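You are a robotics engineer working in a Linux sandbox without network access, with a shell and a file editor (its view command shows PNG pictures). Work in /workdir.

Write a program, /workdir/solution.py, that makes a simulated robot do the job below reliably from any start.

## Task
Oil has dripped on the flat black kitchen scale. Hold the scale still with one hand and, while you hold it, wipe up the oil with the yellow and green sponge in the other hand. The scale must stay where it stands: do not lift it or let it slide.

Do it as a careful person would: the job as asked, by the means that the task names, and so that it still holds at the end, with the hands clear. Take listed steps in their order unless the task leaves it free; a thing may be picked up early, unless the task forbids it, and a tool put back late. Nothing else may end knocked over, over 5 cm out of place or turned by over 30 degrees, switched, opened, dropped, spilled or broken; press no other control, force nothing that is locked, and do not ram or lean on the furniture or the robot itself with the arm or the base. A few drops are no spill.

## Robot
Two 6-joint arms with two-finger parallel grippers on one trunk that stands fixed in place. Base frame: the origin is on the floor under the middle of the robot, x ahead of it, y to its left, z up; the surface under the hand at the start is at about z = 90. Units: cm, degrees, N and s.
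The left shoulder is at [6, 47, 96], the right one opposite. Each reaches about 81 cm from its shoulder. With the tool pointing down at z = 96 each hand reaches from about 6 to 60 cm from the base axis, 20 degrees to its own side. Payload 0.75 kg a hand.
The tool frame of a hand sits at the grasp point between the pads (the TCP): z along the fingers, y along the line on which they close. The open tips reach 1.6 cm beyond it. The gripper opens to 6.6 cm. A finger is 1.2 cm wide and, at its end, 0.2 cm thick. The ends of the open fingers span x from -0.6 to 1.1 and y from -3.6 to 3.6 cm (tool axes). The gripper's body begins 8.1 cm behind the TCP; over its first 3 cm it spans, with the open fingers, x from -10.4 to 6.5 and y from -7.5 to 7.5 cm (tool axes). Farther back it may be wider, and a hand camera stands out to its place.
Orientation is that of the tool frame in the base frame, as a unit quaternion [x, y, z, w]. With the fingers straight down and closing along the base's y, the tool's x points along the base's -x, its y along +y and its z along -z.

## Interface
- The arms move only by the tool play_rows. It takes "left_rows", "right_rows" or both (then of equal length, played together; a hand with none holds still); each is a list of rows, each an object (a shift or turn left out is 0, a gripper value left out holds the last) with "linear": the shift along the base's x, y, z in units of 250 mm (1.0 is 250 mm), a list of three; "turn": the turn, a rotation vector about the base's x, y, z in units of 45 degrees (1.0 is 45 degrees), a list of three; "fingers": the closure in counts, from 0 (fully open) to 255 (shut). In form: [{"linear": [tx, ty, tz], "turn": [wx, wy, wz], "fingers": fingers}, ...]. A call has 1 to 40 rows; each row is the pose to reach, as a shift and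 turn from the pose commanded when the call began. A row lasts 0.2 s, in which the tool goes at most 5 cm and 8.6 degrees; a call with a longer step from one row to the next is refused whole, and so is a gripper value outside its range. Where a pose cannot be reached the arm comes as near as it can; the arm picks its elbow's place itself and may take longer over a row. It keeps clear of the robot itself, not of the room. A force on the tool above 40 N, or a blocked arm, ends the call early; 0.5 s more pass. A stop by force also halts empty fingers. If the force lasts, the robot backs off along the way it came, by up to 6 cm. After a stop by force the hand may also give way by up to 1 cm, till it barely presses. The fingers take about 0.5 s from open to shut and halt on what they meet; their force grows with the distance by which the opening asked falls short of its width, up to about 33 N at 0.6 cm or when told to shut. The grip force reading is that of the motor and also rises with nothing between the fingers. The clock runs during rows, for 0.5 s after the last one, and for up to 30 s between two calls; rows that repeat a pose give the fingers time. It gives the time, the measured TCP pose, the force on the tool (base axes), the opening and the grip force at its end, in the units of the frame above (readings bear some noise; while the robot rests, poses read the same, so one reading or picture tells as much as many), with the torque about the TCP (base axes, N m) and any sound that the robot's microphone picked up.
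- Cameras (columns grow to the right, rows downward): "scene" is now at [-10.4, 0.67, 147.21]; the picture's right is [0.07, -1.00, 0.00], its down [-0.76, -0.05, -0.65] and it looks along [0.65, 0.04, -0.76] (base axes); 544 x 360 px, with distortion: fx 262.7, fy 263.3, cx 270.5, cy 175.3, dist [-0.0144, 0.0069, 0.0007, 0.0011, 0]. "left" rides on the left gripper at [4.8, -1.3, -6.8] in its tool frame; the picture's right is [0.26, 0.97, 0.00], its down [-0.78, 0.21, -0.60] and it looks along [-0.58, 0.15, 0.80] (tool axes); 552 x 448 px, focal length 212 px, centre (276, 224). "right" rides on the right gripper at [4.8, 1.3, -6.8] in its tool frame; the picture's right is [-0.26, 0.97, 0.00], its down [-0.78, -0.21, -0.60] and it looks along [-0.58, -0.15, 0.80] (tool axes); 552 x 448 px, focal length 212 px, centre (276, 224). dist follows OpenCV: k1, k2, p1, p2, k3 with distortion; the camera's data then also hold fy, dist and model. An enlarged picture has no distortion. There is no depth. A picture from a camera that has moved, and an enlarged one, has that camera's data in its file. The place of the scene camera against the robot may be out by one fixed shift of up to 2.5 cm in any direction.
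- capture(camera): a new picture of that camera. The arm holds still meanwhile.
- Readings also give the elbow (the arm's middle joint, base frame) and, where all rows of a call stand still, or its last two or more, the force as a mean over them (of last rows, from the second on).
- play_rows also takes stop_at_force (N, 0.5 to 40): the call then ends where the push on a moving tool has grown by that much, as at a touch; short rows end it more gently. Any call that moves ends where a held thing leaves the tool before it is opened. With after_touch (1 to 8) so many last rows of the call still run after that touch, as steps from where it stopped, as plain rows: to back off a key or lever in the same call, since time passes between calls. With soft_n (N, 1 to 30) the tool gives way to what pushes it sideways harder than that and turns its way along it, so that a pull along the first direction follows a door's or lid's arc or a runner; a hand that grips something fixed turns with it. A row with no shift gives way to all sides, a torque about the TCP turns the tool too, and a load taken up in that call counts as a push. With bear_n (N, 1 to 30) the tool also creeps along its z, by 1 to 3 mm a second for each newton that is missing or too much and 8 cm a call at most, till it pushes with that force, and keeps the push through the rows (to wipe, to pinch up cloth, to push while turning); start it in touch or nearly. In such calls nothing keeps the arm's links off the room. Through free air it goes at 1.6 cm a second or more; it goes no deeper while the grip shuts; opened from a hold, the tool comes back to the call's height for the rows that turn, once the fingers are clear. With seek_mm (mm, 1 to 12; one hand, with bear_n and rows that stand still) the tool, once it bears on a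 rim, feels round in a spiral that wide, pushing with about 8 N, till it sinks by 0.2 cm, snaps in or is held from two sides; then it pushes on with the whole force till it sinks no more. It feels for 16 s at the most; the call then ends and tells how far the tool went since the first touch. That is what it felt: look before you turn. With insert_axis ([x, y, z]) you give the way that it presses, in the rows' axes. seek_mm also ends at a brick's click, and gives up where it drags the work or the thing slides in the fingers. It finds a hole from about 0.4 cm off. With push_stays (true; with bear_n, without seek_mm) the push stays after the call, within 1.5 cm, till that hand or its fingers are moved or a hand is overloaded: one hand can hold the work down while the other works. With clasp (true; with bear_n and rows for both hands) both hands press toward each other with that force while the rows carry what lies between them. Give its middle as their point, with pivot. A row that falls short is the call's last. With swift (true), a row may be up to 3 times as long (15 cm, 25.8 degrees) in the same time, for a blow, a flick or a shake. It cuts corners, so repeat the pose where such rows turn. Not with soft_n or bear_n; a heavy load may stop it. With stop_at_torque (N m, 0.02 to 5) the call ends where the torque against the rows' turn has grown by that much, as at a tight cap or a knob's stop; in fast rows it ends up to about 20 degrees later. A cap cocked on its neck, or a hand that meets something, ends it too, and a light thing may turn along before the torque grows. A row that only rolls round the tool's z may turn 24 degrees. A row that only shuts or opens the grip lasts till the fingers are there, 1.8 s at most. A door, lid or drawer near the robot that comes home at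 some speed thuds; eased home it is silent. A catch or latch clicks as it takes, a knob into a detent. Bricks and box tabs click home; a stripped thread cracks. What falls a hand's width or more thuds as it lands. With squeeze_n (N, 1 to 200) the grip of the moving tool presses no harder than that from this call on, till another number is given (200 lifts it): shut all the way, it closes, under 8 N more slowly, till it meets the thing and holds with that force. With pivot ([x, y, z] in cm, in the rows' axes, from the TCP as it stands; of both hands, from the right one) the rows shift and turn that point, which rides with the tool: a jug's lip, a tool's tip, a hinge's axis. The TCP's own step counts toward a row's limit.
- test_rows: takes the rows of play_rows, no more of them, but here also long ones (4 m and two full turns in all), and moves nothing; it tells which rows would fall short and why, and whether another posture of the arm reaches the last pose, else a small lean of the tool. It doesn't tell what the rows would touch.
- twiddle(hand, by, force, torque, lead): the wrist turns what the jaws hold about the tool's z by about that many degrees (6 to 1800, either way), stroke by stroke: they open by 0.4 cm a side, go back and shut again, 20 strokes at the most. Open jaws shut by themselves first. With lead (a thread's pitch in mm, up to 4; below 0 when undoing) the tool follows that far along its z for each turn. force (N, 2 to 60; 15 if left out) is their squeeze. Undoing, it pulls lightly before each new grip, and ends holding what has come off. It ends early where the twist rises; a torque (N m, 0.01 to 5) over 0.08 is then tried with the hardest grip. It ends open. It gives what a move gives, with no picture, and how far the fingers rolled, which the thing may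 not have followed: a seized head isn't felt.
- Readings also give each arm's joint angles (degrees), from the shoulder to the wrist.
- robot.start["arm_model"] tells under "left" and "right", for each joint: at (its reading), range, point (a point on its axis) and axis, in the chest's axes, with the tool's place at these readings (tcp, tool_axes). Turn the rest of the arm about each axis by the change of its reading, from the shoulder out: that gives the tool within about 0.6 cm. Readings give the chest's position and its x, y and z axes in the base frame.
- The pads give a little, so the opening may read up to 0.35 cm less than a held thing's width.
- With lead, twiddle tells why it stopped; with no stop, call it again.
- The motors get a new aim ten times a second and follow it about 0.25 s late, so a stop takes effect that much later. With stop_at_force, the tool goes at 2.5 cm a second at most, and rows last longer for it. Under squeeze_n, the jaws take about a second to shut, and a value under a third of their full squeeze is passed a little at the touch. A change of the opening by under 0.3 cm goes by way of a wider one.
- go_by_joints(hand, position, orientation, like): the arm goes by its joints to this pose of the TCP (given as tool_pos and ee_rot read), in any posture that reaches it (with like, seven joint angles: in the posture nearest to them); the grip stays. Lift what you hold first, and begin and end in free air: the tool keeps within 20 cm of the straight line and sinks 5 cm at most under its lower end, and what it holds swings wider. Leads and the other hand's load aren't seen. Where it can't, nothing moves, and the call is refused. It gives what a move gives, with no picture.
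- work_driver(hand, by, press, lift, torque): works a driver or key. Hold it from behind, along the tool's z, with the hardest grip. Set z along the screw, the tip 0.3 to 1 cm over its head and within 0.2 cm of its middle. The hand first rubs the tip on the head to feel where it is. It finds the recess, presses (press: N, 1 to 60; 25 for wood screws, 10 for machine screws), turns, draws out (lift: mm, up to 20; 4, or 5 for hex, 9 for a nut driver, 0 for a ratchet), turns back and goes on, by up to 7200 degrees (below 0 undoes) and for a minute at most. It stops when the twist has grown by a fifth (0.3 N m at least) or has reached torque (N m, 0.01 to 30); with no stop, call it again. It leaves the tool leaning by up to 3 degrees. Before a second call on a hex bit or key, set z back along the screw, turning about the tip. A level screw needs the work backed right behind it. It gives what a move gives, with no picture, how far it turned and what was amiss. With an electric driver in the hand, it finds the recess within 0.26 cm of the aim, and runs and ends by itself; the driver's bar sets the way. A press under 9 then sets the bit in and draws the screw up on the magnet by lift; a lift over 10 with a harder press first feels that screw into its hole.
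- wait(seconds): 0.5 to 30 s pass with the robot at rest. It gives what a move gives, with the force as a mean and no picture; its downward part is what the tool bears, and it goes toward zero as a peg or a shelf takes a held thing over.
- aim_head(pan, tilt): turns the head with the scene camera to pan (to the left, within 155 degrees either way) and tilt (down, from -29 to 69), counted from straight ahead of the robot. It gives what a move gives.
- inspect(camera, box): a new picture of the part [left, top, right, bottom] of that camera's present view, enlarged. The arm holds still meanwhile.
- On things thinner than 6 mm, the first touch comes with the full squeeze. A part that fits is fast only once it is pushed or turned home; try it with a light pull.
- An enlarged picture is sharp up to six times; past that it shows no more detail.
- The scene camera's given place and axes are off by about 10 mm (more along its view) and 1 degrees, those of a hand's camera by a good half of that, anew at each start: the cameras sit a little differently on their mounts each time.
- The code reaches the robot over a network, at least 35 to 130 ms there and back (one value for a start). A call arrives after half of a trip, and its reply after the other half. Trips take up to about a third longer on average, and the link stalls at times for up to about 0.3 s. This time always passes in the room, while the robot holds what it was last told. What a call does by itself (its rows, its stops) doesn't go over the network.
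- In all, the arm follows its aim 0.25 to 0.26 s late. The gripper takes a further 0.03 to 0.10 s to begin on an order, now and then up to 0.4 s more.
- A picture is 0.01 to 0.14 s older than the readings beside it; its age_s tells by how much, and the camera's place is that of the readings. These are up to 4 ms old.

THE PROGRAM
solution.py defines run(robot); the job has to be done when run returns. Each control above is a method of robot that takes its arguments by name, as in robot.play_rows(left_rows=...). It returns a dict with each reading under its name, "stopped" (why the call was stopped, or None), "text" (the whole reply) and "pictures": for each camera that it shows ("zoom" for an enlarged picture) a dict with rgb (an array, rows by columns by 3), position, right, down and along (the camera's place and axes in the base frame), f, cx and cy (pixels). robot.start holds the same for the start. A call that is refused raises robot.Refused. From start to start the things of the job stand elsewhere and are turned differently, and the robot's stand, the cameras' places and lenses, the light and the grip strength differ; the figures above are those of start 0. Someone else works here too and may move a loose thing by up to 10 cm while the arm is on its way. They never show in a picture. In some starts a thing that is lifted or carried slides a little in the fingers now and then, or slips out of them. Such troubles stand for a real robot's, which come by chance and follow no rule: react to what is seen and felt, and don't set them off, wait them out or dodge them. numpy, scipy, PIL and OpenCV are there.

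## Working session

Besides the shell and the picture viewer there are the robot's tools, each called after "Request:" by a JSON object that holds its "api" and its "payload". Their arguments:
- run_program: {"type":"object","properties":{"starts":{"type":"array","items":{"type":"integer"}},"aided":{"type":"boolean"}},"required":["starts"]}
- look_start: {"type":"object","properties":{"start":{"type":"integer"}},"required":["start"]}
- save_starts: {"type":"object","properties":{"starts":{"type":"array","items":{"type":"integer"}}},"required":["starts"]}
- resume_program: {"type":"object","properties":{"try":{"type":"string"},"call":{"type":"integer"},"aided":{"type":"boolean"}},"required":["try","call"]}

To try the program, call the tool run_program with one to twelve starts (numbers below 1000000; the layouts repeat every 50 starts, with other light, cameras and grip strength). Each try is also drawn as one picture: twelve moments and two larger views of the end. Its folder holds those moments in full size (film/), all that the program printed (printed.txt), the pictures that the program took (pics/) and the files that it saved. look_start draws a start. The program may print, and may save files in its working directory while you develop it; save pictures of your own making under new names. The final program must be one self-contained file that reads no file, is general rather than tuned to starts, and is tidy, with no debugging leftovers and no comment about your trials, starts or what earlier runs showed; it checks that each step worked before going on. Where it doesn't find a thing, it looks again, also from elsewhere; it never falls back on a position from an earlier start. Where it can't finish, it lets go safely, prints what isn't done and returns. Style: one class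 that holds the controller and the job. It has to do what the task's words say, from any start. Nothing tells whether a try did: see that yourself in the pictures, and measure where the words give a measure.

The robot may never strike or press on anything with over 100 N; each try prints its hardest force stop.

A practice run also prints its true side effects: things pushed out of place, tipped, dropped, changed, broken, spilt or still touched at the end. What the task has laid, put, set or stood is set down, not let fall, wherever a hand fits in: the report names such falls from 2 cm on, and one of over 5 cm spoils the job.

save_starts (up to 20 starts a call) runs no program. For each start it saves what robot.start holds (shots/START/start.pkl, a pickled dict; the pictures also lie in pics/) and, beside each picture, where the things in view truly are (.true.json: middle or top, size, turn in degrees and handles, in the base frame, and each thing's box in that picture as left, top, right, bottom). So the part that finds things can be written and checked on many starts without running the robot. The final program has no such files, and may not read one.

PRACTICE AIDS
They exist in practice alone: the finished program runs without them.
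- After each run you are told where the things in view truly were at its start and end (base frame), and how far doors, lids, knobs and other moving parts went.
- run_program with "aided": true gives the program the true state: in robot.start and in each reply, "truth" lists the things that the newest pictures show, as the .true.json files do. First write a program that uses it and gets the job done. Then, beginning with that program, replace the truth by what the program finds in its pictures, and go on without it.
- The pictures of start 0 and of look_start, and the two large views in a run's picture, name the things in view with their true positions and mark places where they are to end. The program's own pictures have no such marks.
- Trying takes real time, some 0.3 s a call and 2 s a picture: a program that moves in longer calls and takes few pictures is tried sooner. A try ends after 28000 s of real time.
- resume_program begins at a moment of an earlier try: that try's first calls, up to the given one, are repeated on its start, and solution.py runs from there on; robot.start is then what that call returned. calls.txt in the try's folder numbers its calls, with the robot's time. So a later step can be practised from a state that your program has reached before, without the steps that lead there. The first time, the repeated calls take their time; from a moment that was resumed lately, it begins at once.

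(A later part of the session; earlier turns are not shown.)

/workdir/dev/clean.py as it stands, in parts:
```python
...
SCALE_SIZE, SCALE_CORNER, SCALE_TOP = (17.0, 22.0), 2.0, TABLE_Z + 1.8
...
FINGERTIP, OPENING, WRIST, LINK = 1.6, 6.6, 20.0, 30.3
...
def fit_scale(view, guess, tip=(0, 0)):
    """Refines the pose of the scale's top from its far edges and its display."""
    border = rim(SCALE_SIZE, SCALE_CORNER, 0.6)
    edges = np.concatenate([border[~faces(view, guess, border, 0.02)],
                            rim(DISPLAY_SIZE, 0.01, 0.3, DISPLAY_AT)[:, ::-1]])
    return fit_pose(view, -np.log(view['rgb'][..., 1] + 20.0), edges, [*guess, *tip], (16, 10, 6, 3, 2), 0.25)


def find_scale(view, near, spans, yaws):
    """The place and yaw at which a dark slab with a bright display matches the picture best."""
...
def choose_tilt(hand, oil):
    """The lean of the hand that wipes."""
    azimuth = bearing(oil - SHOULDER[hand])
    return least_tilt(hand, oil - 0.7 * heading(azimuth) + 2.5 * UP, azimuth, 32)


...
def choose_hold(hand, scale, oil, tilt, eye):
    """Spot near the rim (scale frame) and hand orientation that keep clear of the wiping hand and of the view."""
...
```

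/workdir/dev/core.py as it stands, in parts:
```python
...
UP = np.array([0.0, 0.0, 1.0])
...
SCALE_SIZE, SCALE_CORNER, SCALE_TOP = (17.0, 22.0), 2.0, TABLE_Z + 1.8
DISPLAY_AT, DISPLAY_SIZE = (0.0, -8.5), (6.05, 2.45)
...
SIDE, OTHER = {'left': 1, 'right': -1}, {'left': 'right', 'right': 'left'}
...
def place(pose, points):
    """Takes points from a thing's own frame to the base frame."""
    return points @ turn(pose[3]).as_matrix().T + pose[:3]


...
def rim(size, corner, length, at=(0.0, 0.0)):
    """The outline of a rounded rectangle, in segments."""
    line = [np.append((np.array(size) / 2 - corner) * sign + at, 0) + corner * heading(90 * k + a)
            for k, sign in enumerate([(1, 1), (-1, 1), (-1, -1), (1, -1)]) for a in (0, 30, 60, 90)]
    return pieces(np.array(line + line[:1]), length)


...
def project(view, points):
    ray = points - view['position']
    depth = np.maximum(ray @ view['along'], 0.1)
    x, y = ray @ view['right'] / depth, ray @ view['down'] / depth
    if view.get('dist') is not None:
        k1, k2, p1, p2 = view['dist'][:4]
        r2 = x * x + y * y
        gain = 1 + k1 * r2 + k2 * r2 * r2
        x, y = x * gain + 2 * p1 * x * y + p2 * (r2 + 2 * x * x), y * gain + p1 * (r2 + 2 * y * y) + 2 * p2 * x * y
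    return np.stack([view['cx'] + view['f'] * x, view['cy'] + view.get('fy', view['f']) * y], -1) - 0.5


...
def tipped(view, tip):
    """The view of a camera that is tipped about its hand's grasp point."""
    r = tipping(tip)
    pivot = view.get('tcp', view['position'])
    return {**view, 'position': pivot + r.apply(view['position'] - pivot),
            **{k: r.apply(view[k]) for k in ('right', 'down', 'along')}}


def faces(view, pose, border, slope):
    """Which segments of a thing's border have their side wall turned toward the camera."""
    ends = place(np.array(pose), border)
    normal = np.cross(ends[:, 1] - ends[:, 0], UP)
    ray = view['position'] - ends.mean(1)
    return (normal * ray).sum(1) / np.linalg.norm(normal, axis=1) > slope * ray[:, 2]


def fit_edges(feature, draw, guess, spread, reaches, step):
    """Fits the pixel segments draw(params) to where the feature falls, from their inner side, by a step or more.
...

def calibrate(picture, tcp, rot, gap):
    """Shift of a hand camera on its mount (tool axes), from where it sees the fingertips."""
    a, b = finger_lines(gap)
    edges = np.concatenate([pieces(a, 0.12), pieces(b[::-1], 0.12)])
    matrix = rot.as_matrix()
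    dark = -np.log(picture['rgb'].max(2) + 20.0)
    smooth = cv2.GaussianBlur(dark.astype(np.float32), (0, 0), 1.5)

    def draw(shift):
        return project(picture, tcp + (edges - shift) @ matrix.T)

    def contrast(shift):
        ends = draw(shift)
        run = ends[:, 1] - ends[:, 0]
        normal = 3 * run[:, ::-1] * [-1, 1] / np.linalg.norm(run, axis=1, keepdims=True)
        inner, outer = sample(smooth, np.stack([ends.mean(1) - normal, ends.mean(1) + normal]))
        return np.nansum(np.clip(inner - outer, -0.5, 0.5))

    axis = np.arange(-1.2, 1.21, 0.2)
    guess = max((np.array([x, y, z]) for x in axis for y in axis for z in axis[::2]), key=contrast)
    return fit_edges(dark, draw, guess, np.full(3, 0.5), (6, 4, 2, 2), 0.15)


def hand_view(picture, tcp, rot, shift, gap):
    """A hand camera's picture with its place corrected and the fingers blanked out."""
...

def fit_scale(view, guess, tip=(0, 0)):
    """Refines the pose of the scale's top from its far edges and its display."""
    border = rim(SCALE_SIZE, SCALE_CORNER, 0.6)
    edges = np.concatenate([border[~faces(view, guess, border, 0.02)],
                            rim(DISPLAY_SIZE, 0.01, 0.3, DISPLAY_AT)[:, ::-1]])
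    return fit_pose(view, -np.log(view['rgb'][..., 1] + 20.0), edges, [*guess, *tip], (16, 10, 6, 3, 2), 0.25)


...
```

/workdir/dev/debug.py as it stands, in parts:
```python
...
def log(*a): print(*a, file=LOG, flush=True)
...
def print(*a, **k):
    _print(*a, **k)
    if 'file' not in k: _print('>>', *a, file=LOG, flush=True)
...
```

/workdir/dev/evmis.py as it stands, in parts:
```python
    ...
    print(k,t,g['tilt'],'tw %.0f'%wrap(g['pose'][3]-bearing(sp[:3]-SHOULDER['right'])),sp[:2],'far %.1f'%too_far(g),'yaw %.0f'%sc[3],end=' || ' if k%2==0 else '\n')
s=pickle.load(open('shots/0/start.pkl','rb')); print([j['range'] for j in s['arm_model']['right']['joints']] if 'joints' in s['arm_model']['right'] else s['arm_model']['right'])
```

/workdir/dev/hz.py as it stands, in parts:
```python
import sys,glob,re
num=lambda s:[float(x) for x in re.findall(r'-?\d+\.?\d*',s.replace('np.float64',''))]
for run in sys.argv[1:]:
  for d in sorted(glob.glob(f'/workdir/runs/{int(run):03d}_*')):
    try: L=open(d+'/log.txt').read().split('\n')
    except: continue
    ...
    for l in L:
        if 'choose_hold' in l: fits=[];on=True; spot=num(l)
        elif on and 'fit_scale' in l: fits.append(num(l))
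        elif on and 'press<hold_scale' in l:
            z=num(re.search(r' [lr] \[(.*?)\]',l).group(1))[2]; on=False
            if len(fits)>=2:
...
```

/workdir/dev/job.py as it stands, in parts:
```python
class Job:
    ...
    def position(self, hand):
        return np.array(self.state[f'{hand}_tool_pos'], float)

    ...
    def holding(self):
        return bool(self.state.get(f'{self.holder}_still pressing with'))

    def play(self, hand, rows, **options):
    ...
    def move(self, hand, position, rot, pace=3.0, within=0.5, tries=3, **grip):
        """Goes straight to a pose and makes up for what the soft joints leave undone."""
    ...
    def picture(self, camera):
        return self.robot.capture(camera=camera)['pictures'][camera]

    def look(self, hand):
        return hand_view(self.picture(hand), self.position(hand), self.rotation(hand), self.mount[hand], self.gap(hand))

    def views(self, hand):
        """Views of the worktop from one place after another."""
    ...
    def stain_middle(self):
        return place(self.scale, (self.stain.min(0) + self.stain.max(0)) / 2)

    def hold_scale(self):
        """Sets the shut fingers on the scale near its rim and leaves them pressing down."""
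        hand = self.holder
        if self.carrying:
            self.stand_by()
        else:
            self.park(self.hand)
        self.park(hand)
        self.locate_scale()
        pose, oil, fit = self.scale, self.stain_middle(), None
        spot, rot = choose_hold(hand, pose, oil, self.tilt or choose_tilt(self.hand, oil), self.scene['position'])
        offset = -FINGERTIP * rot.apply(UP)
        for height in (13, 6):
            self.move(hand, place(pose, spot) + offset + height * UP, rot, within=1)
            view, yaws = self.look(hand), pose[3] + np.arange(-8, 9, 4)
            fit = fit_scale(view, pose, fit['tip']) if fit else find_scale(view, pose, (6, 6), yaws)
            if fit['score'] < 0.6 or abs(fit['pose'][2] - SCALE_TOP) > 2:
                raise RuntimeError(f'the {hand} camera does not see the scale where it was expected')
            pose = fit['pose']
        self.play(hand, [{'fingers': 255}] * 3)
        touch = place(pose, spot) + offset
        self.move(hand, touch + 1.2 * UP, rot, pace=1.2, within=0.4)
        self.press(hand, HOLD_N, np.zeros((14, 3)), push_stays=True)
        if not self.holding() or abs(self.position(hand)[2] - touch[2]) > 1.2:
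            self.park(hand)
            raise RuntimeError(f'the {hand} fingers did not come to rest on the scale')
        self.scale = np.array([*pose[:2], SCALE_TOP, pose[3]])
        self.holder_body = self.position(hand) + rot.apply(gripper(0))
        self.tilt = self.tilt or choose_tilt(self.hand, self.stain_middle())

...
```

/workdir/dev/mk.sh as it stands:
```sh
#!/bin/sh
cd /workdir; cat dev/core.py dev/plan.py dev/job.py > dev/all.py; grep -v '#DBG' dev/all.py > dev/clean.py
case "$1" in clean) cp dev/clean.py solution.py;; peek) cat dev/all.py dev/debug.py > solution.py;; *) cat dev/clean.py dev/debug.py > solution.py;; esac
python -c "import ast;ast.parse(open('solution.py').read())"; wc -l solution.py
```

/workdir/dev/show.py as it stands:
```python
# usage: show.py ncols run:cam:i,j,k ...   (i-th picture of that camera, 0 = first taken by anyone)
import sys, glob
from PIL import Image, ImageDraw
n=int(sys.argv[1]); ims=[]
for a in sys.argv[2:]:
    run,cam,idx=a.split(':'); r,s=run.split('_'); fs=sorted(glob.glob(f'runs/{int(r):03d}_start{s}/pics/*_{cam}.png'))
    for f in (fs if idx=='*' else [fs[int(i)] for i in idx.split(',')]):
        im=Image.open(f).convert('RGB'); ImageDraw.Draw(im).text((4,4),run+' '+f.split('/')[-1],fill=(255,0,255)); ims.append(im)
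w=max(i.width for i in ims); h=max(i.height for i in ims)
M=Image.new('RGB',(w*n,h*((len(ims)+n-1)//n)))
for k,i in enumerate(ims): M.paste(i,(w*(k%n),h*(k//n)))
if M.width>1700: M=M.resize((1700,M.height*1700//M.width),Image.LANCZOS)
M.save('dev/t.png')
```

```bash
cd /workdir; cat > dev/evnear.py <<'E'
import sys,glob,re,json,pickle
import numpy as np
from PIL import Image
exec(open('/workdir/dev/core.py').read())
num=lambda s:[float(x) for x in re.findall(r'-?\d+\.?\d*',s.replace('np.float64',''))]
st=pickle.load(open('shots/0/start.pkl','rb'))
MOUNT={}
for h in ('left','right'):
    p=st['pictures'][h]; R=Rot.from_quat(st[h+'_ee_rot'])
    MOUNT[h]=R.inv().apply(np.array([p['right'],p['down'],p['along']]))
def load(f):
    j=json.load(open(f.replace('.png','.json'))); v={k:(np.array(x) if isinstance(x,list) else x) for k,x in j.items()}
    v['rgb']=np.array(Image.open(f).convert('RGB')); return v
cases=[]
for run in (36,44,45,46,47,53,22):
  for d in sorted(glob.glob(f'runs/{run:03d}_*')):
    try: L=open(d+'/log.txt').read().split('\n')
    except: continue
    cal=[num(l)[:3] for l in L if 'calibrate' in l]
    if len(cal)<2: continue
    on=False; seen=False
    for l in L:
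        if 'choose_hold' in l: on=True; views=[]; fits=[]
        elif on and 'move<hold_scale' in l:
            m=re.search(r' ([lr]) \[(.*?)\]',l); tcp=np.array(num(m.group(2))); hand='left' if m.group(1)=='l' else 'right'
        elif on and 'capture' in l:
            views.append(tcp)
        elif on and 'fit_scale' in l: fits.append(num(l))
        elif on and 'press<hold_scale' in l:
            z=np.array(num(re.search(r' [lr] \[(.*?)\]',l).group(1))); on=False
            if seen or len(views)!=2: continue
            seen=True
            vs=[]
            for tcp in views:
                best=None
                for f in glob.glob(d+f'/pics/*_{hand}.json'):
                    j=json.load(open(f)); 
                    R=Rot.align_vectors(np.array([j['right'],j['down'],j['along']]),MOUNT[hand])[0]
                    e=np.linalg.norm(np.array(j['position'])-R.apply([4.8,-1.3*SIDE[hand],-6.8])-tcp)
                    if best is None or e<best[0]: best=(e,f,R)
                vs.append(hand_view(load(best[1].replace('.json','.png')),tcp,best[2],np.array(cal[hand=='right']),6.6)); R=best[2]
            cases.append((d.split('/')[-1],vs,fits[-2],z,R))
pickle.dump(cases,open('dev/near.pkl','wb')); print(len(cases))
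E
python dev/evnear.py
cat > dev/evnear2.py <<'E'
import pickle,numpy as np
exec(open('/workdir/dev/core.py').read())
cases=pickle.load(open('dev/near.pkl','rb'))
def fs(view,guess,tip,s,slope=0.02):
    border = rim(SCALE_SIZE, SCALE_CORNER, 0.6)
    edges = np.concatenate([border[~faces(view, guess, border, slope)], rim(DISPLAY_SIZE, 0.01, 0.3, DISPLAY_AT)[:, ::-1]])
    p,sc=fit_edges(-np.log(view['rgb'][..., 1] + 20.0), lambda p: project(tipped(view, p[4:]), place(p, edges)), [*guess,*tip], np.array([3,3,1.5,10,s,s]), (16,10,6,3,2),0.25)
    return p,sc
out=[]
for name,vs,far,z,R in cases:
    off=-1.6*R.apply(UP)[2]; row=[z[2]-off-far[2]]; txt=f'{name:14s} sl {np.degrees(np.arccos(off/1.6)):.0f} far {row[0]:5.2f} sc{far[6]:.2f}'
    for s,slope in ((4,.02),(1,.02),(.5,.02),(4,-.05),(1,-.05),(4,.1)):
        p,sc=fs(vs[1],far[:4],far[4:6],s,slope); row.append(z[2]-off-p[2]); txt+=f' | {row[-1]:5.2f} sc{sc:.2f}'
    print(txt); out.append(row)
out=np.array(out); np.set_printoptions(precision=2); print(out.mean(0),out.std(0),out.min(0),out.max(0),sep='\n')
E
python dev/evnear2.py
```

```text
55
044_start40    sl 52 far  1.18 sc0.97 |  0.89 sc0.70 |  0.91 sc0.70 |  0.93 sc0.70 |  0.89 sc0.70 |  0.91 sc0.70 |  0.89 sc0.70
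044_start45    sl 41 far -0.47 sc0.86 | -0.33 sc0.96 | -0.21 sc0.95 | -0.17 sc0.96 | -0.33 sc0.96 | -0.21 sc0.95 | -0.00 sc0.91
044_start49    sl 40 far  0.15 sc0.87 |  0.12 sc1.00 |  0.10 sc1.00 |  0.07 sc1.00 |  0.12 sc1.00 |  0.10 sc1.00 |  0.16 sc1.00
045_start0     sl 40 far  0.28 sc0.95 |  0.15 sc1.00 |  0.14 sc1.00 |  0.14 sc1.00 |  0.14 sc1.00 |  0.14 sc1.00 |  0.22 sc0.92
045_start13    sl 40 far -0.04 sc0.91 |  0.12 sc0.99 |  0.07 sc0.99 |  0.00 sc0.99 |  0.13 sc0.99 |  0.07 sc0.99 |  0.18 sc1.00
045_start140   sl 52 far  1.24 sc0.98 |  1.05 sc0.83 |  1.04 sc0.87 |  1.04 sc0.87 |  1.05 sc0.83 |  1.04 sc0.87 |  1.05 sc0.83
045_start23    sl 40 far  0.02 sc0.93 | -0.38 sc0.97 | -0.37 sc0.97 | -0.37 sc0.97 | -0.35 sc0.99 | -0.35 sc0.98 | -0.38 sc0.97
045_start24    sl 40 far  0.44 sc0.89 |  0.11 sc0.94 |  0.14 sc0.94 |  0.18 sc0.93 |  0.11 sc0.94 |  0.14 sc0.94 |  0.11 sc0.94
045_start32    sl 40 far -0.08 sc1.00 | -0.03 sc1.00 |  0.23 sc1.00 |  0.25 sc1.00 | -0.07 sc0.97 | -0.13 sc1.00 |  0.07 sc0.99
045_start44    sl 40 far  0.57 sc1.00 |  0.40 sc1.00 |  0.40 sc1.00 |  0.38 sc0.99 |  0.40 sc1.00 |  0.40 sc1.00 |  0.41 sc1.00
045_start47    sl 41 far  0.25 sc1.00 |  0.23 sc0.97 |  0.17 sc0.98 |  0.16 sc0.98 |  0.23 sc0.97 |  0.17 sc0.98 |  0.23 sc0.97
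045_start90    sl 53 far  1.09 sc1.00 |  0.90 sc0.71 |  0.90 sc0.71 |  0.89 sc0.72 |  0.90 sc0.71 |  0.90 sc0.71 |  0.90 sc0.71
045_start95    sl 41 far  0.05 sc1.00 |  0.21 sc1.00 |  0.22 sc1.00 |  0.21 sc1.00 |  0.12 sc1.00 |  0.12 sc1.00 |  0.16 sc1.00
046_start13    sl 40 far -0.04 sc0.89 |  0.13 sc1.00 |  0.07 sc0.99 | -0.00 sc0.99 |  0.14 sc1.00 |  0.07 sc0.99 |  0.16 sc1.00
046_start140   sl 53 far  1.20 sc1.00 |  1.12 sc0.84 |  1.15 sc0.85 |  1.17 sc0.84 |  1.12 sc0.84 |  1.15 sc0.85 |  1.12 sc0.84
046_start32    sl 40 far -0.05 sc1.00 |  0.14 sc1.00 |  0.27 sc1.00 |  0.28 sc1.00 | -0.01 sc1.00 | -0.05 sc1.00 | -0.14 sc1.00
046_start44    sl 40 far  0.59 sc1.00 |  0.41 sc0.99 |  0.41 sc0.99 |  0.40 sc0.99 |  0.41 sc0.99 |  0.41 sc0.99 |  0.42 sc0.99
046_start47    sl 40 far  0.25 sc1.00 |  0.26 sc0.93 |  0.17 sc0.95 |  0.15 sc0.95 |  0.28 sc1.00 |  0.20 sc1.00 |  0.26 sc0.93
046_start90    sl 53 far  1.11 sc0.99 |  0.94 sc0.71 |  0.96 sc0.71 |  0.97 sc0.71 |  0.94 sc0.71 |  0.96 sc0.71 |  0.94 sc0.71
047_start101   sl 40 far  0.22 sc1.00 |  0.19 sc0.99 |  0.13 sc0.99 |  0.08 sc1.00 |  0.18 sc0.99 |  0.13 sc0.99 |  0.36 sc0.90
047_start102   sl 40 far  0.16 sc1.00 |  0.20 sc1.00 | -0.04 sc1.00 |  0.14 sc1.00 |  0.03 sc1.00 | -0.03 sc1.00 |  0.20 sc1.00
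047_start103   sl 41 far  0.49 sc0.91 |  0.19 sc0.97 |  0.24 sc0.97 |  0.31 sc0.97 |  0.06 sc0.96 |  0.14 sc0.96 |  0.29 sc0.89
047_start105   sl 40 far  0.63 sc0.98 |  0.26 sc1.00 |  0.26 sc1.00 |  0.26 sc1.00 |  0.26 sc1.00 |  0.25 sc1.00 |  0.26 sc0.98
047_start106   sl 40 far  0.14 sc0.88 |  0.03 sc0.95 |  0.01 sc0.95 | -0.01 sc0.96 | -0.00 sc0.94 |  0.01 sc0.95 |  0.01 sc0.97
047_start108   sl 41 far  0.53 sc0.94 |  0.30 sc0.97 |  0.29 sc0.98 |  0.28 sc0.99 |  0.30 sc0.97 |  0.29 sc0.98 |  0.35 sc0.91
047_start109   sl 40 far  0.24 sc0.90 | -0.00 sc1.00 |  0.04 sc1.00 |  0.09 sc1.00 | -0.11 sc1.00 | -0.04 sc1.00 |  0.06 sc0.89
047_start110   sl 40 far  0.16 sc1.00 |  0.10 sc1.00 |  0.10 sc1.00 |  0.09 sc1.00 |  0.10 sc1.00 |  0.10 sc1.00 |  0.10 sc1.00
047_start111   sl 41 far -0.25 sc0.95 | -0.33 sc1.00 | -0.33 sc1.00 | -0.31 sc1.00 | -0.33 sc1.00 | -0.33 sc1.00 |  0.31 sc0.98
047_start112   sl 40 far -0.25 sc0.98 | -0.07 sc0.93 | -0.09 sc0.93 | -0.13 sc0.92 | -0.07 sc0.92 | -0.09 sc0.92 | -0.08 sc0.93
047_start114   sl 40 far -0.05 sc0.99 |  0.06 sc0.97 |  0.01 sc0.97 | -0.03 sc0.97 |  0.06 sc0.98 |  0.01 sc0.98 |  0.26 sc0.88
047_start115   sl 40 far  0.13 sc1.00 |  0.03 sc1.00 |  0.04 sc1.00 |  0.05 sc1.00 |  0.04 sc0.99 |  0.04 sc1.00 |  0.03 sc0.99
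053_start116   sl 41 far  0.31 sc1.00 |  0.31 sc0.99 |  0.30 sc0.99 |  0.30 sc0.99 |  0.31 sc0.99 |  0.30 sc0.99 |  0.34 sc0.95
053_start117   sl 40 far -0.06 sc0.91 | -0.56 sc0.96 | -0.54 sc0.96 | -0.50 sc0.97 | -0.54 sc0.98 | -0.56 sc0.99 | -0.79 sc0.93
053_start118   sl 40 far  0.25 sc0.99 |  0.13 sc1.00 |  0.07 sc1.00 |  0.05 sc1.00 |  0.20 sc1.00 |  0.19 sc1.00 |  0.68 sc0.97
053_start119   sl 40 far  0.29 sc0.99 |  0.24 sc1.00 |  0.26 sc1.00 |  0.26 sc1.00 |  0.34 sc1.00 |  0.26 sc1.00 |  0.15 sc0.99
053_start120   sl 40 far -0.10 sc0.91 | -1.22 sc0.81 | -1.13 sc0.81 | -0.60 sc0.96 | -1.10 sc0.82 | -1.04 sc0.82 | -1.12 sc0.82
053_start121   sl 41 far  0.17 sc1.00 |  0.10 sc0.99 |  0.10 sc0.99 |  0.10 sc0.99 |  0.10 sc0.99 |  0.10 sc0.99 |  0.20 sc0.90
053_start122   sl 41 far  0.26 sc1.00 |  0.20 sc1.00 |  0.20 sc1.00 |  0.21 sc1.00 |  0.20 sc1.00 |  0.20 sc1.00 |  0.20 sc1.00
053_start123   sl 40 far  0.02 sc0.92 | -0.27 sc0.94 |  0.26 sc0.83 |  0.18 sc0.81 | -0.60 sc0.85 | -0.61 sc0.82 |  0.46 sc0.90
053_start137   sl 40 far  0.29 sc0.86 |  0.16 sc0.86 |  0.24 sc0.86 |  0.29 sc0.86 |  0.18 sc0.88 |  0.25 sc0.88 |  0.16 sc0.86
053_start145   sl 41 far  0.14 sc0.96 |  0.27 sc0.99 |  0.27 sc0.99 |  0.27 sc0.99 |  0.24 sc1.00 |  0.22 sc1.00 |  0.27 sc0.99
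053_start153   sl 41 far  0.57 sc0.90 |  0.28 sc0.97 |  0.32 sc0.97 |  0.38 sc0.97 |  0.28 sc0.97 |  0.32 sc0.97 |  0.38 sc0.89
053_start163   sl 40 far  0.01 sc0.85 |  0.12 sc0.90 |  0.13 sc0.90 |  0.11 sc0.90 | -0.05 sc1.00 | -0.08 sc1.00 |  0.12 sc0.90
022_start20    sl 40 far -0.27 sc0.95 | -1.07 sc0.96 | -0.90 sc0.97 | -0.47 sc0.93 | -1.07 sc0.96 | -0.90 sc0.97 | -1.17 sc0.95
022_start21    sl 41 far  0.40 sc0.92 |  0.18 sc0.92 |  0.18 sc0.92 |  0.18 sc0.92 |  0.10 sc1.00 |  0.11 sc1.00 |  0.18 sc0.92
022_start22    sl 40 far  0.25 sc0.96 |  0.19 sc1.00 |  0.19 sc1.00 |  0.18 sc1.00 |  0.19 sc1.00 |  0.19 sc1.00 |  0.21 sc0.93
022_start25    sl 40 far  0.66 sc1.00 |  0.62 sc0.96 |  0.60 sc0.96 |  0.57 sc0.97 |  0.62 sc0.96 |  0.60 sc0.96 |  0.66 sc0.90
022_start26    sl 40 far  0.19 sc0.90 |  0.07 sc0.82 |  0.06 sc0.82 |  0.03 sc0.83 |  0.29 sc0.83 |  0.03 sc0.82 |  0.07 sc0.82
022_start27    sl 40 far  0.57 sc0.96 |  0.27 sc1.00 |  0.28 sc1.00 |  0.31 sc1.00 |  0.27 sc1.00 |  0.29 sc1.00 |  0.36 sc0.91
022_start28    sl 40 far  0.14 sc0.99 |  0.13 sc1.00 |  0.11 sc1.00 |  0.10 sc1.00 |  0.13 sc1.00 |  0.12 sc1.00 |  0.13 sc1.00
022_start30    sl 40 far  0.18 sc1.00 |  0.20 sc0.98 |  0.19 sc0.98 |  0.19 sc0.99 |  0.18 sc0.97 |  0.18 sc0.98 |  0.20 sc0.98
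022_start31    sl 40 far -0.32 sc0.94 | -0.35 sc0.94 | -0.34 sc1.00 | -0.32 sc0.98 | -0.35 sc0.93 | -0.35 sc1.00 |  0.10 sc0.93
022_start34    sl 40 far  0.33 sc0.96 | -0.13 sc0.80 | -0.10 sc0.79 | -0.06 sc0.81 | -0.13 sc0.80 | -0.10 sc0.79 | -0.04 sc0.83
022_start35    sl 41 far  0.02 sc0.96 |  0.16 sc0.90 |  0.15 sc0.91 |  0.15 sc0.91 |  0.19 sc0.93 |  0.17 sc0.93 |  0.16 sc0.90
022_start36    sl 40 far  0.14 sc1.00 |  0.09 sc1.00 |  0.09 sc1.00 |  0.09 sc1.00 |  0.09 sc1.00 |  0.09 sc1.00 |  0.13 sc0.91
[0.26 0.14 0.15 0.17 0.12 0.12 0.2 ]
[0.38 0.41 0.39 0.35 0.41 0.4  0.41]
[-0.47 -1.22 -1.13 -0.6  -1.1  -1.04 -1.17]
[1.24 1.12 1.15 1.17 1.12 1.15 1.12]
```

```bash
cd /workdir; python - <<'E'
s=open('dev/job.py').read()
old=s[s.index("        pose, oil, fit = self.scale"):s.index("        self.play(hand, [{'fingers': 255}] * 3)\n        touch")]
new='''        pose, oil, far = self.scale, self.stain_middle(), None
        spot, rot = choose_hold(hand, pose, oil, self.tilt or choose_tilt(self.hand, oil), self.scene['position'])
        offset = -FINGERTIP * rot.apply(UP)
        for height in (13, 6):
            self.move(hand, place(pose, spot) + offset + height * UP, rot, within=1)
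            view, yaws = self.look(hand), pose[3] + np.arange(-8, 9, 4)
            fit = fit_scale(view, pose, far['tip']) if far else find_scale(view, pose, (6, 6), yaws)
            if fit['score'] < 0.5 or abs(fit['pose'][2] - SCALE_TOP) > 2.5:
                raise RuntimeError(f'the {hand} camera does not see the scale where it was expected')
            far = far or fit  # the view of the whole outline gives the better height
            pose = np.array([*fit['pose'][:2], far['pose'][2], fit['pose'][3]])
'''
s=s.replace(old,new)
s=s.replace("if not self.holding() or abs(self.position(hand)[2] - touch[2]) > 1.2:","if not self.holding() or not -1.1 < self.position(hand)[2] - touch[2] < 1.9:")
open('dev/job.py','w').write(s)
E
dev/mk.sh; python dev/show.py 3 46_90:right:-3,-4,-5,-6,-7,-8 >/dev/null; grep -n "capture\|choose_hold" runs/046_start90/log.txt | head -50
```

```text
1078 solution.py
3:2 capture prepare left
6:4 capture prepare right
9:6 capture views<locate_scale<prepare scene
16:9 capture views<locate_sponge<hover_over_sponge scene
20:11 capture search_sponge<hover_over_sponge<approach_sponge right
23:13 capture follow_sponge<take_sponge<hand_over right
26:15 capture follow_sponge<take_sponge<hand_over right
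34:20 capture follow_sponge<take_sponge<hand_over right
51:29 capture take_sponge<hand_over right
65:36 capture lift_off<let_go<set_down right
68:38 capture lift_off<let_go<set_down right
71:40 capture lift_off<let_go<set_down right
76:44 capture views<locate_sponge<hover_over_sponge scene
80:46 capture search_sponge<hover_over_sponge<approach_sponge left
84:49 capture follow_sponge<take_sponge left
87:51 capture follow_sponge<take_sponge left
95:56 capture follow_sponge<take_sponge left
113:65 capture take_sponge left
121:69 capture views<locate_scale<hold_scale scene
128:    choose_hold (array([-6.6 , -6.77,  0.  ]), np.float64(60.29365094444566))
131:72 capture hold_scale right
135:74 capture hold_scale right
204:108 capture lift_off<let_go<set_down left
207:110 capture lift_off<let_go<set_down left
210:112 capture lift_off<let_go<set_down left
215:116 capture views<locate_sponge<hover_over_sponge scene
219:118 capture search_sponge<hover_over_sponge<return_sponge right
223:121 capture views<locate_sponge<hover_over_sponge scene
227:123 capture search_sponge<hover_over_sponge<approach_sponge right
230:125 capture follow_sponge<take_sponge<return_sponge right
233:127 capture follow_sponge<take_sponge<return_sponge right
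241:132 capture follow_sponge<take_sponge<return_sponge right
258:141 capture take_sponge<return_sponge right
276:150 capture lift_off<let_go<set_down right
279:152 capture lift_off<let_go<set_down right
282:154 capture lift_off<let_go<set_down right
```

Request:
{"api": "run_program", "payload": {"starts": [170,190,125,126,127,128,129,130,131,132,133,134], "aided": true}}

```text
start 170: the program ran to its end; ended at 112 s after 78 calls; force stops 0; side effects: none; picture: runs/054_start170/film.png
truly, at the start (base frame, cm): sponge middle [34.0, -26.9, 91.6]; kitchen scale middle [43.9, 5.6, 90.9], turned 71.0 degrees; kitchen scale tare button middle [53.8, 8.0, 91.9], slid to -0.0 (shut 0.0, open 0.2); cordless stick blender middle [67.5, -38.5, 108.5], turned -90.0 degrees; saucepan of soap batter middle [68.5, -31.4, 96.3], turned -90.0 degrees; jug of lye solution middle [64.0, 30.0, 97.2], turned 110.0 degrees
truly, at the end (base frame, cm): sponge middle [34.2, -26.7, 91.6]; kitchen scale middle [44.0, 5.5, 90.9], turned 71.0 degrees; splash goggles middle [56.6, 49.1, 91.9], turned -87.0 degrees; jug of lye solution middle [64.0, 30.0, 97.2], turned 110.0 degrees; cordless stick blender middle [67.5, -38.5, 108.5], turned -90.0 degrees; kitchen scale tare button middle [53.9, 7.9, 91.9], slid to -0.0 (shut 0.0, open 0.2); saucepan of soap batter middle [68.5, -31.4, 96.3], turned -90.0 degrees; lid middle [68.0, 54.0, 113.3], turned -70.0 degrees
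truly, parts that move: kitchen scale tare button slides from 0 (shut) to 2 (open) mm: -0 at the start, -0 to -0 on the way, -0 at the end
Done: wiping up the oil.
Done: putting the sponge back.
Done: taking the hands away.

start 190: the program ran to its end; ended at 231 s after 162 calls; force stops 0; side effects: none; picture: runs/054_start190/film.png
truly, at the start (base frame, cm): sponge middle [44.6, -8.1, 91.6]; kitchen scale middle [44.4, 25.0, 90.9], turned 54.0 degrees; kitchen scale tare button middle [54.6, 24.4, 91.9], slid to -0.0 (shut 0.0, open 0.2); probe thermometer middle [58.0, -72.1, 90.9], turned -90.0 degrees; jug of lye solution middle [64.0, 50.0, 97.2], turned 110.0 degrees; splash goggles middle [56.6, 69.1, 91.9], turned -87.0 degrees; spatula with a wooden handle middle [73.5, -53.5, 90.6], turned -178.0 degrees; lab beaker middle [80.0, 30.2, 94.7], turned -90.0 degrees
truly, at the end (base frame, cm): sponge middle [44.1, -8.6, 91.6]; kitchen scale middle [44.4, 25.0, 90.9], turned 54.0 degrees; kitchen scale tare button middle [54.6, 24.4, 91.9], slid to -0.0 (shut 0.0, open 0.2); jug of lye solution middle [64.0, 50.0, 97.2], turned 110.0 degrees; cordless stick blender middle [67.5, -18.5, 108.5], turned -90.0 degrees
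truly, parts that move: kitchen scale tare button slides from 0 (shut) to 2 (open) mm: -0 at the start, -0 to -0 on the way, -0 at the end
Done: wiping up the oil.
Done: putting the sponge back.
Done: taking the hands away.

start 125: the program ran to its end; ended at 80 s after 76 calls; force stops 0; side effects: none; picture: runs/054_start125/film.png
truly, at the start (base frame, cm): sponge middle [45.8, -23.9, 91.6]; kitchen scale middle [44.4, 5.6, 90.9], turned -104.0 degrees; kitchen scale tare button middle [34.7, 2.3, 91.9], slid to -0.0 (shut 0.0, open 0.2); cordless stick blender middle [67.5, -38.5, 108.5], turned -90.0 degrees; jug of lye solution middle [64.0, 30.0, 97.2], turned 110.0 degrees; saucepan of soap batter middle [68.5, -31.4, 96.3], turned -90.0 degrees
truly, at the end (base frame, cm): sponge middle [45.8, -23.9, 91.6]; kitchen scale middle [44.4, 5.6, 90.9], turned -104.0 degrees; kitchen scale tare button middle [34.7, 2.3, 91.9], slid to -0.0 (shut 0.0, open 0.2); splash goggles middle [56.6, 49.1, 91.9], turned -87.0 degrees; jug of lye solution middle [64.0, 30.0, 97.2], turned 110.0 degrees; cordless stick blender middle [67.5, -38.5, 108.5], turned -90.0 degrees; saucepan of soap batter middle [68.5, -31.4, 96.3], turned -90.0 degrees
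truly, parts that move: kitchen scale tare button slides from 0 (shut) to 2 (open) mm: -0 at the start, -0 to -0 on the way, -0 at the end
Setback: no scale with oil on it was found.
Setback: no scale with oil on it was found.
Setback: no scale with oil on it was found.
Setback: no scale with oil on it was found.
Setback: no scale with oil on it was found.
Setback: no scale with oil on it was found.
Setback: no scale with oil on it was found.
Setback: no scale with oil on it was found.
Not done: wiping up the oil.
Done: putting the sponge back.
Done: taking the hands away.

start 126: the program ran to its end; ended at 113 s after 79 calls; force stops 0; side effects: none; picture: runs/054_start126/film.png
truly, at the start (base frame, cm): sponge middle [39.0, -25.5, 91.6]; kitchen scale middle [46.8, -0.4, 90.9], turned -1.0 degrees; kitchen scale tare button middle [52.2, -9.1, 91.9], slid to -0.0 (shut 0.0, open 0.2)
truly, at the end (base frame, cm): sponge middle [39.0, -24.8, 91.6]; kitchen scale middle [46.8, -0.5, 90.9], turned -1.0 degrees; splash goggles middle [61.6, 44.1, 91.9], turned -87.0 degrees; kitchen scale tare button middle [52.2, -9.1, 91.9], slid to -0.0 (shut 0.0, open 0.2); cordless stick blender middle [72.5, -43.5, 108.5], turned -90.0 degrees; jug of lye solution middle [69.0, 25.0, 97.2], turned 110.0 degrees
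truly, parts that move: kitchen scale tare button slides from 0 (shut) to 2 (open) mm: -0 at the start, -0 to -0 on the way, -0 at the end
Done: wiping up the oil.
Done: putting the sponge back.
Done: taking the hands away.

start 127: the program ran to its end; ended at 113 s after 80 calls; force stops 0; side effects: none; picture: runs/054_start127/film.png
truly, at the start (base frame, cm): sponge middle [40.7, -20.5, 91.6]; kitchen scale middle [43.0, 5.0, 90.9], turned -90.0 degrees; kitchen scale tare button middle [34.4, -0.5, 91.9], slid to -0.0 (shut 0.0, open 0.2); cordless stick blender middle [67.5, -38.5, 108.5], turned -90.0 degrees; jug of lye solution middle [64.0, 30.0, 97.2], turned 110.0 degrees; saucepan of soap batter middle [68.5, -31.5, 96.3], turned -90.0 degrees
truly, at the end (base frame, cm): sponge middle [40.9, -20.5, 91.6]; kitchen scale middle [43.1, 4.9, 90.9], turned -90.0 degrees; splash goggles middle [56.6, 49.1, 91.9], turned -87.0 degrees; cordless stick blender middle [67.5, -38.5, 108.5], turned -90.0 degrees; jug of lye solution middle [64.0, 30.0, 97.2], turned 110.0 degrees; kitchen scale tare button middle [34.5, -0.6, 91.9], slid to -0.0 (shut 0.0, open 0.2); saucepan of soap batter middle [68.5, -31.5, 96.3], turned -90.0 degrees
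truly, parts that move: kitchen scale tare button slides from 0 (shut) to 2 (open) mm: -0 at the start, -0 to -0 on the way, -0 at the end
Done: wiping up the oil.
Done: putting the sponge back.
Done: taking the hands away.

start 128: the program ran to its end; ended at 118 s after 77 calls; force stops 0; side effects: none; picture: runs/054_start128/film.png
truly, at the start (base frame, cm): sponge middle [36.9, -26.7, 91.6]; kitchen scale middle [43.0, 5.0, 90.9], turned -90.0 degrees; kitchen scale tare button middle [34.4, -0.5, 91.9], slid to -0.0 (shut 0.0, open 0.2); cordless stick blender middle [67.5, -38.5, 108.5], turned -90.0 degrees; jug of lye solution middle [64.0, 30.0, 97.2], turned 110.0 degrees
truly, at the end (base frame, cm): sponge middle [36.8, -26.8, 91.6]; kitchen scale middle [43.1, 4.9, 90.9], turned -90.0 degrees; splash goggles middle [56.6, 49.1, 91.9], turned -87.0 degrees; jug of lye solution middle [64.0, 30.0, 97.2], turned 110.0 degrees; kitchen scale tare button middle [34.5, -0.6, 91.9], slid to -0.0 (shut 0.0, open 0.2); cordless stick blender middle [67.5, -38.5, 108.5], turned -90.0 degrees; saucepan of soap batter middle [68.5, -31.4, 96.3], turned -90.0 degrees; lid middle [68.0, 54.0, 113.3], turned -70.0 degrees
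truly, parts that move: kitchen scale tare button slides from 0 (shut) to 2 (open) mm: -0 at the start, -0 to -0 on the way, -0 at the end
Done: wiping up the oil.
Done: putting the sponge back.
Done: taking the hands away.

start 129: the program ran to its end; ended at 118 s after 84 calls; force stops 0; side effects: none; picture: runs/054_start129/film.png
truly, at the start (base frame, cm): sponge middle [27.2, -22.3, 91.6]; kitchen scale middle [41.6, -0.4, 90.9], turned -50.0 degrees; kitchen scale tare button middle [38.5, -10.1, 91.9], slid to -0.0 (shut 0.0, open 0.2); cordless stick blender middle [67.5, -43.5, 108.5], turned -90.0 degrees; saucepan of soap batter middle [68.5, -36.4, 96.3], turned -90.0 degrees; jug of lye solution middle [64.0, 25.0, 97.2], turned 110.0 degrees
truly, at the end (base frame, cm): sponge middle [29.0, -23.0, 91.6]; kitchen scale middle [41.6, -0.4, 90.9], turned -51.0 degrees; splash goggles middle [56.6, 44.1, 91.9], turned -87.0 degrees; kitchen scale tare button middle [38.4, -10.1, 91.9], slid to -0.0 (shut 0.0, open 0.2); cordless stick blender middle [67.5, -43.5, 108.5], turned -90.0 degrees; jug of lye solution middle [64.0, 25.0, 97.2], turned 110.0 degrees; lid middle [68.0, 49.0, 113.3], turned -70.0 degrees; saucepan of soap batter middle [68.5, -36.4, 96.3], turned -90.0 degrees; bottle of olive oil middle [68.0, 49.0, 101.9], turned -70.0 degrees
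truly, parts that move: kitchen scale tare button slides from 0 (shut) to 2 (open) mm: -0 at the start, -0 to -0 on the way, -0 at the end; induction plate heat dial turns from 210 (shut) to 0 (open) degrees: 210 at the start, 210 to 210 on the way, 210 at the end
Done: wiping up the oil.
Done: putting the sponge back.
Done: taking the hands away.

start 130: the program ran to its end; ended at 113 s after 84 calls; force stops 0; side effects: none; picture: runs/054_start130/film.png
truly, at the start (base frame, cm): sponge middle [34.8, -19.4, 91.6]; kitchen scale middle [43.4, 3.4, 90.9], turned -179.0 degrees; kitchen scale tare button middle [37.7, 11.9, 91.9], slid to -0.0 (shut 0.0, open 0.2); cordless stick blender middle [67.5, -38.5, 108.5], turned -90.0 degrees; jug of lye solution middle [64.0, 30.0, 97.2], turned 110.0 degrees
truly, at the end (base frame, cm): sponge middle [35.1, -19.5, 91.6]; kitchen scale middle [43.4, 3.4, 90.9], turned -180.0 degrees; kitchen scale tare button middle [37.8, 11.9, 91.9], slid to -0.0 (shut 0.0, open 0.2); splash goggles middle [56.6, 49.1, 91.9], turned -87.0 degrees; cordless stick blender middle [67.5, -38.5, 108.5], turned -90.0 degrees; jug of lye solution middle [64.0, 30.0, 97.2], turned 110.0 degrees; saucepan of soap batter middle [68.5, -31.5, 96.3], turned -90.0 degrees
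truly, parts that move: kitchen scale tare button slides from 0 (shut) to 2 (open) mm: -0 at the start, -0 to -0 on the way, -0 at the end; induction plate heat dial turns from 210 (shut) to 0 (open) degrees: 210 at the start, 210 to 210 on the way, 210 at the end
Done: wiping up the oil.
Done: putting the sponge back.
Done: taking the hands away.

start 131: the program ran to its end; ended at 175 s after 127 calls; force stops 0; side effects: none; picture: runs/054_start131/film.png
truly, at the start (base frame, cm): sponge middle [43.9, -17.1, 91.6]; kitchen scale middle [42.7, 9.3, 90.9], turned -2.0 degrees; kitchen scale tare button middle [47.9, 0.5, 91.9], slid to -0.0 (shut 0.0, open 0.2)
truly, at the end (base frame, cm): sponge middle [44.0, -16.9, 91.6]; kitchen scale middle [42.8, 9.2, 90.9], turned -2.0 degrees; splash goggles middle [56.6, 54.1, 91.9], turned -87.0 degrees; jug of lye solution middle [64.0, 35.0, 97.2], turned 110.0 degrees; cordless stick blender middle [67.5, -33.5, 108.5], turned -90.0 degrees; kitchen scale tare button middle [48.0, 0.4, 91.9], slid to -0.0 (shut 0.0, open 0.2)
truly, parts that move: kitchen scale tare button slides from 0 (shut) to 2 (open) mm: -0 at the start, -0 to -0 on the way, -0 at the end
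Done: wiping up the oil.
Setback: the sponge does not lie as it lay.
Done: putting the sponge back.
Done: taking the hands away.

start 132: the program ran to its end; ended at 123 s after 83 calls; force stops 0; side effects: none; picture: runs/054_start132/film.png
truly, at the start (base frame, cm): sponge middle [45.0, -22.0, 91.6]; kitchen scale middle [48.5, 10.0, 90.9], turned 99.0 degrees; kitchen scale tare button middle [56.2, 16.7, 91.9], slid to -0.0 (shut 0.0, open 0.2); probe thermometer middle [63.0, -87.1, 90.9], turned -90.0 degrees
truly, at the end (base frame, cm): sponge middle [44.8, -21.8, 91.6]; kitchen scale middle [48.6, 9.9, 90.9], turned 99.0 degrees; kitchen scale tare button middle [56.2, 16.7, 91.9], slid to -0.0 (shut 0.0, open 0.2); splash goggles middle [61.6, 54.1, 91.9], turned -87.0 degrees; jug of lye solution middle [69.0, 35.0, 97.2], turned 110.0 degrees; cordless stick blender middle [72.5, -33.5, 108.5], turned -90.0 degrees
truly, parts that move: kitchen scale tare button slides from 0 (shut) to 2 (open) mm: -0 at the start, -0 to -0 on the way, -0 at the end
Done: wiping up the oil.
Done: putting the sponge back.
Done: taking the hands away.

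start 133: the program ran to its end; ended at 113 s after 78 calls; force stops 0; side effects: none; picture: runs/054_start133/film.png
truly, at the start (base frame, cm): sponge middle [39.0, -16.7, 91.6]; kitchen scale middle [49.1, 5.8, 90.9], turned 3.0 degrees; kitchen scale tare button middle [55.0, -2.6, 91.9], slid to -0.0 (shut 0.0, open 0.2)
truly, at the end (base frame, cm): sponge middle [38.9, -16.2, 91.6]; kitchen scale middle [49.2, 5.7, 90.9], turned 2.0 degrees; splash goggles middle [61.6, 49.1, 91.9], turned -87.0 degrees; jug of lye solution middle [69.0, 30.0, 97.2], turned 110.0 degrees; cordless stick blender middle [72.5, -38.5, 108.5], turned -90.0 degrees
truly, parts that move: kitchen scale tare button slides from 0 (shut) to 2 (open) mm: -0 at the start, -0 to -0 on the way, -0 at the end
Done: wiping up the oil.
Done: putting the sponge back.
Done: taking the hands away.

start 134: the program ran to its end; ended at 112 s after 78 calls; force stops 0; side effects: none; picture: runs/054_start134/film.png
truly, at the start (base frame, cm): sponge middle [40.2, -19.7, 91.6]; kitchen scale middle [43.6, 5.6, 90.9], turned 7.0 degrees; probe thermometer middle [58.0, -92.1, 90.9], turned -90.0 degrees; jug of lye solution middle [64.0, 30.0, 97.2], turned 110.0 degrees
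truly, at the end (base frame, cm): sponge middle [39.8, -19.4, 91.6]; kitchen scale middle [43.7, 5.5, 90.9], turned 7.0 degrees; splash goggles middle [56.6, 49.1, 91.9], turned -87.0 degrees; jug of lye solution middle [64.0, 30.0, 97.2], turned 110.0 degrees; cordless stick blender middle [67.5, -38.5, 108.5], turned -90.0 degrees; lid middle [68.0, 54.0, 113.3], turned -70.0 degrees; saucepan of soap batter middle [68.5, -31.4, 96.3], turned -90.0 degrees
truly, parts that move: kitchen scale tare button slides from 0 (shut) to 2 (open) mm: -0 at the start, -0 to -0 on the way, -0 at the end
Done: wiping up the oil.
Done: putting the sponge back.
Done: taking the hands away.
```

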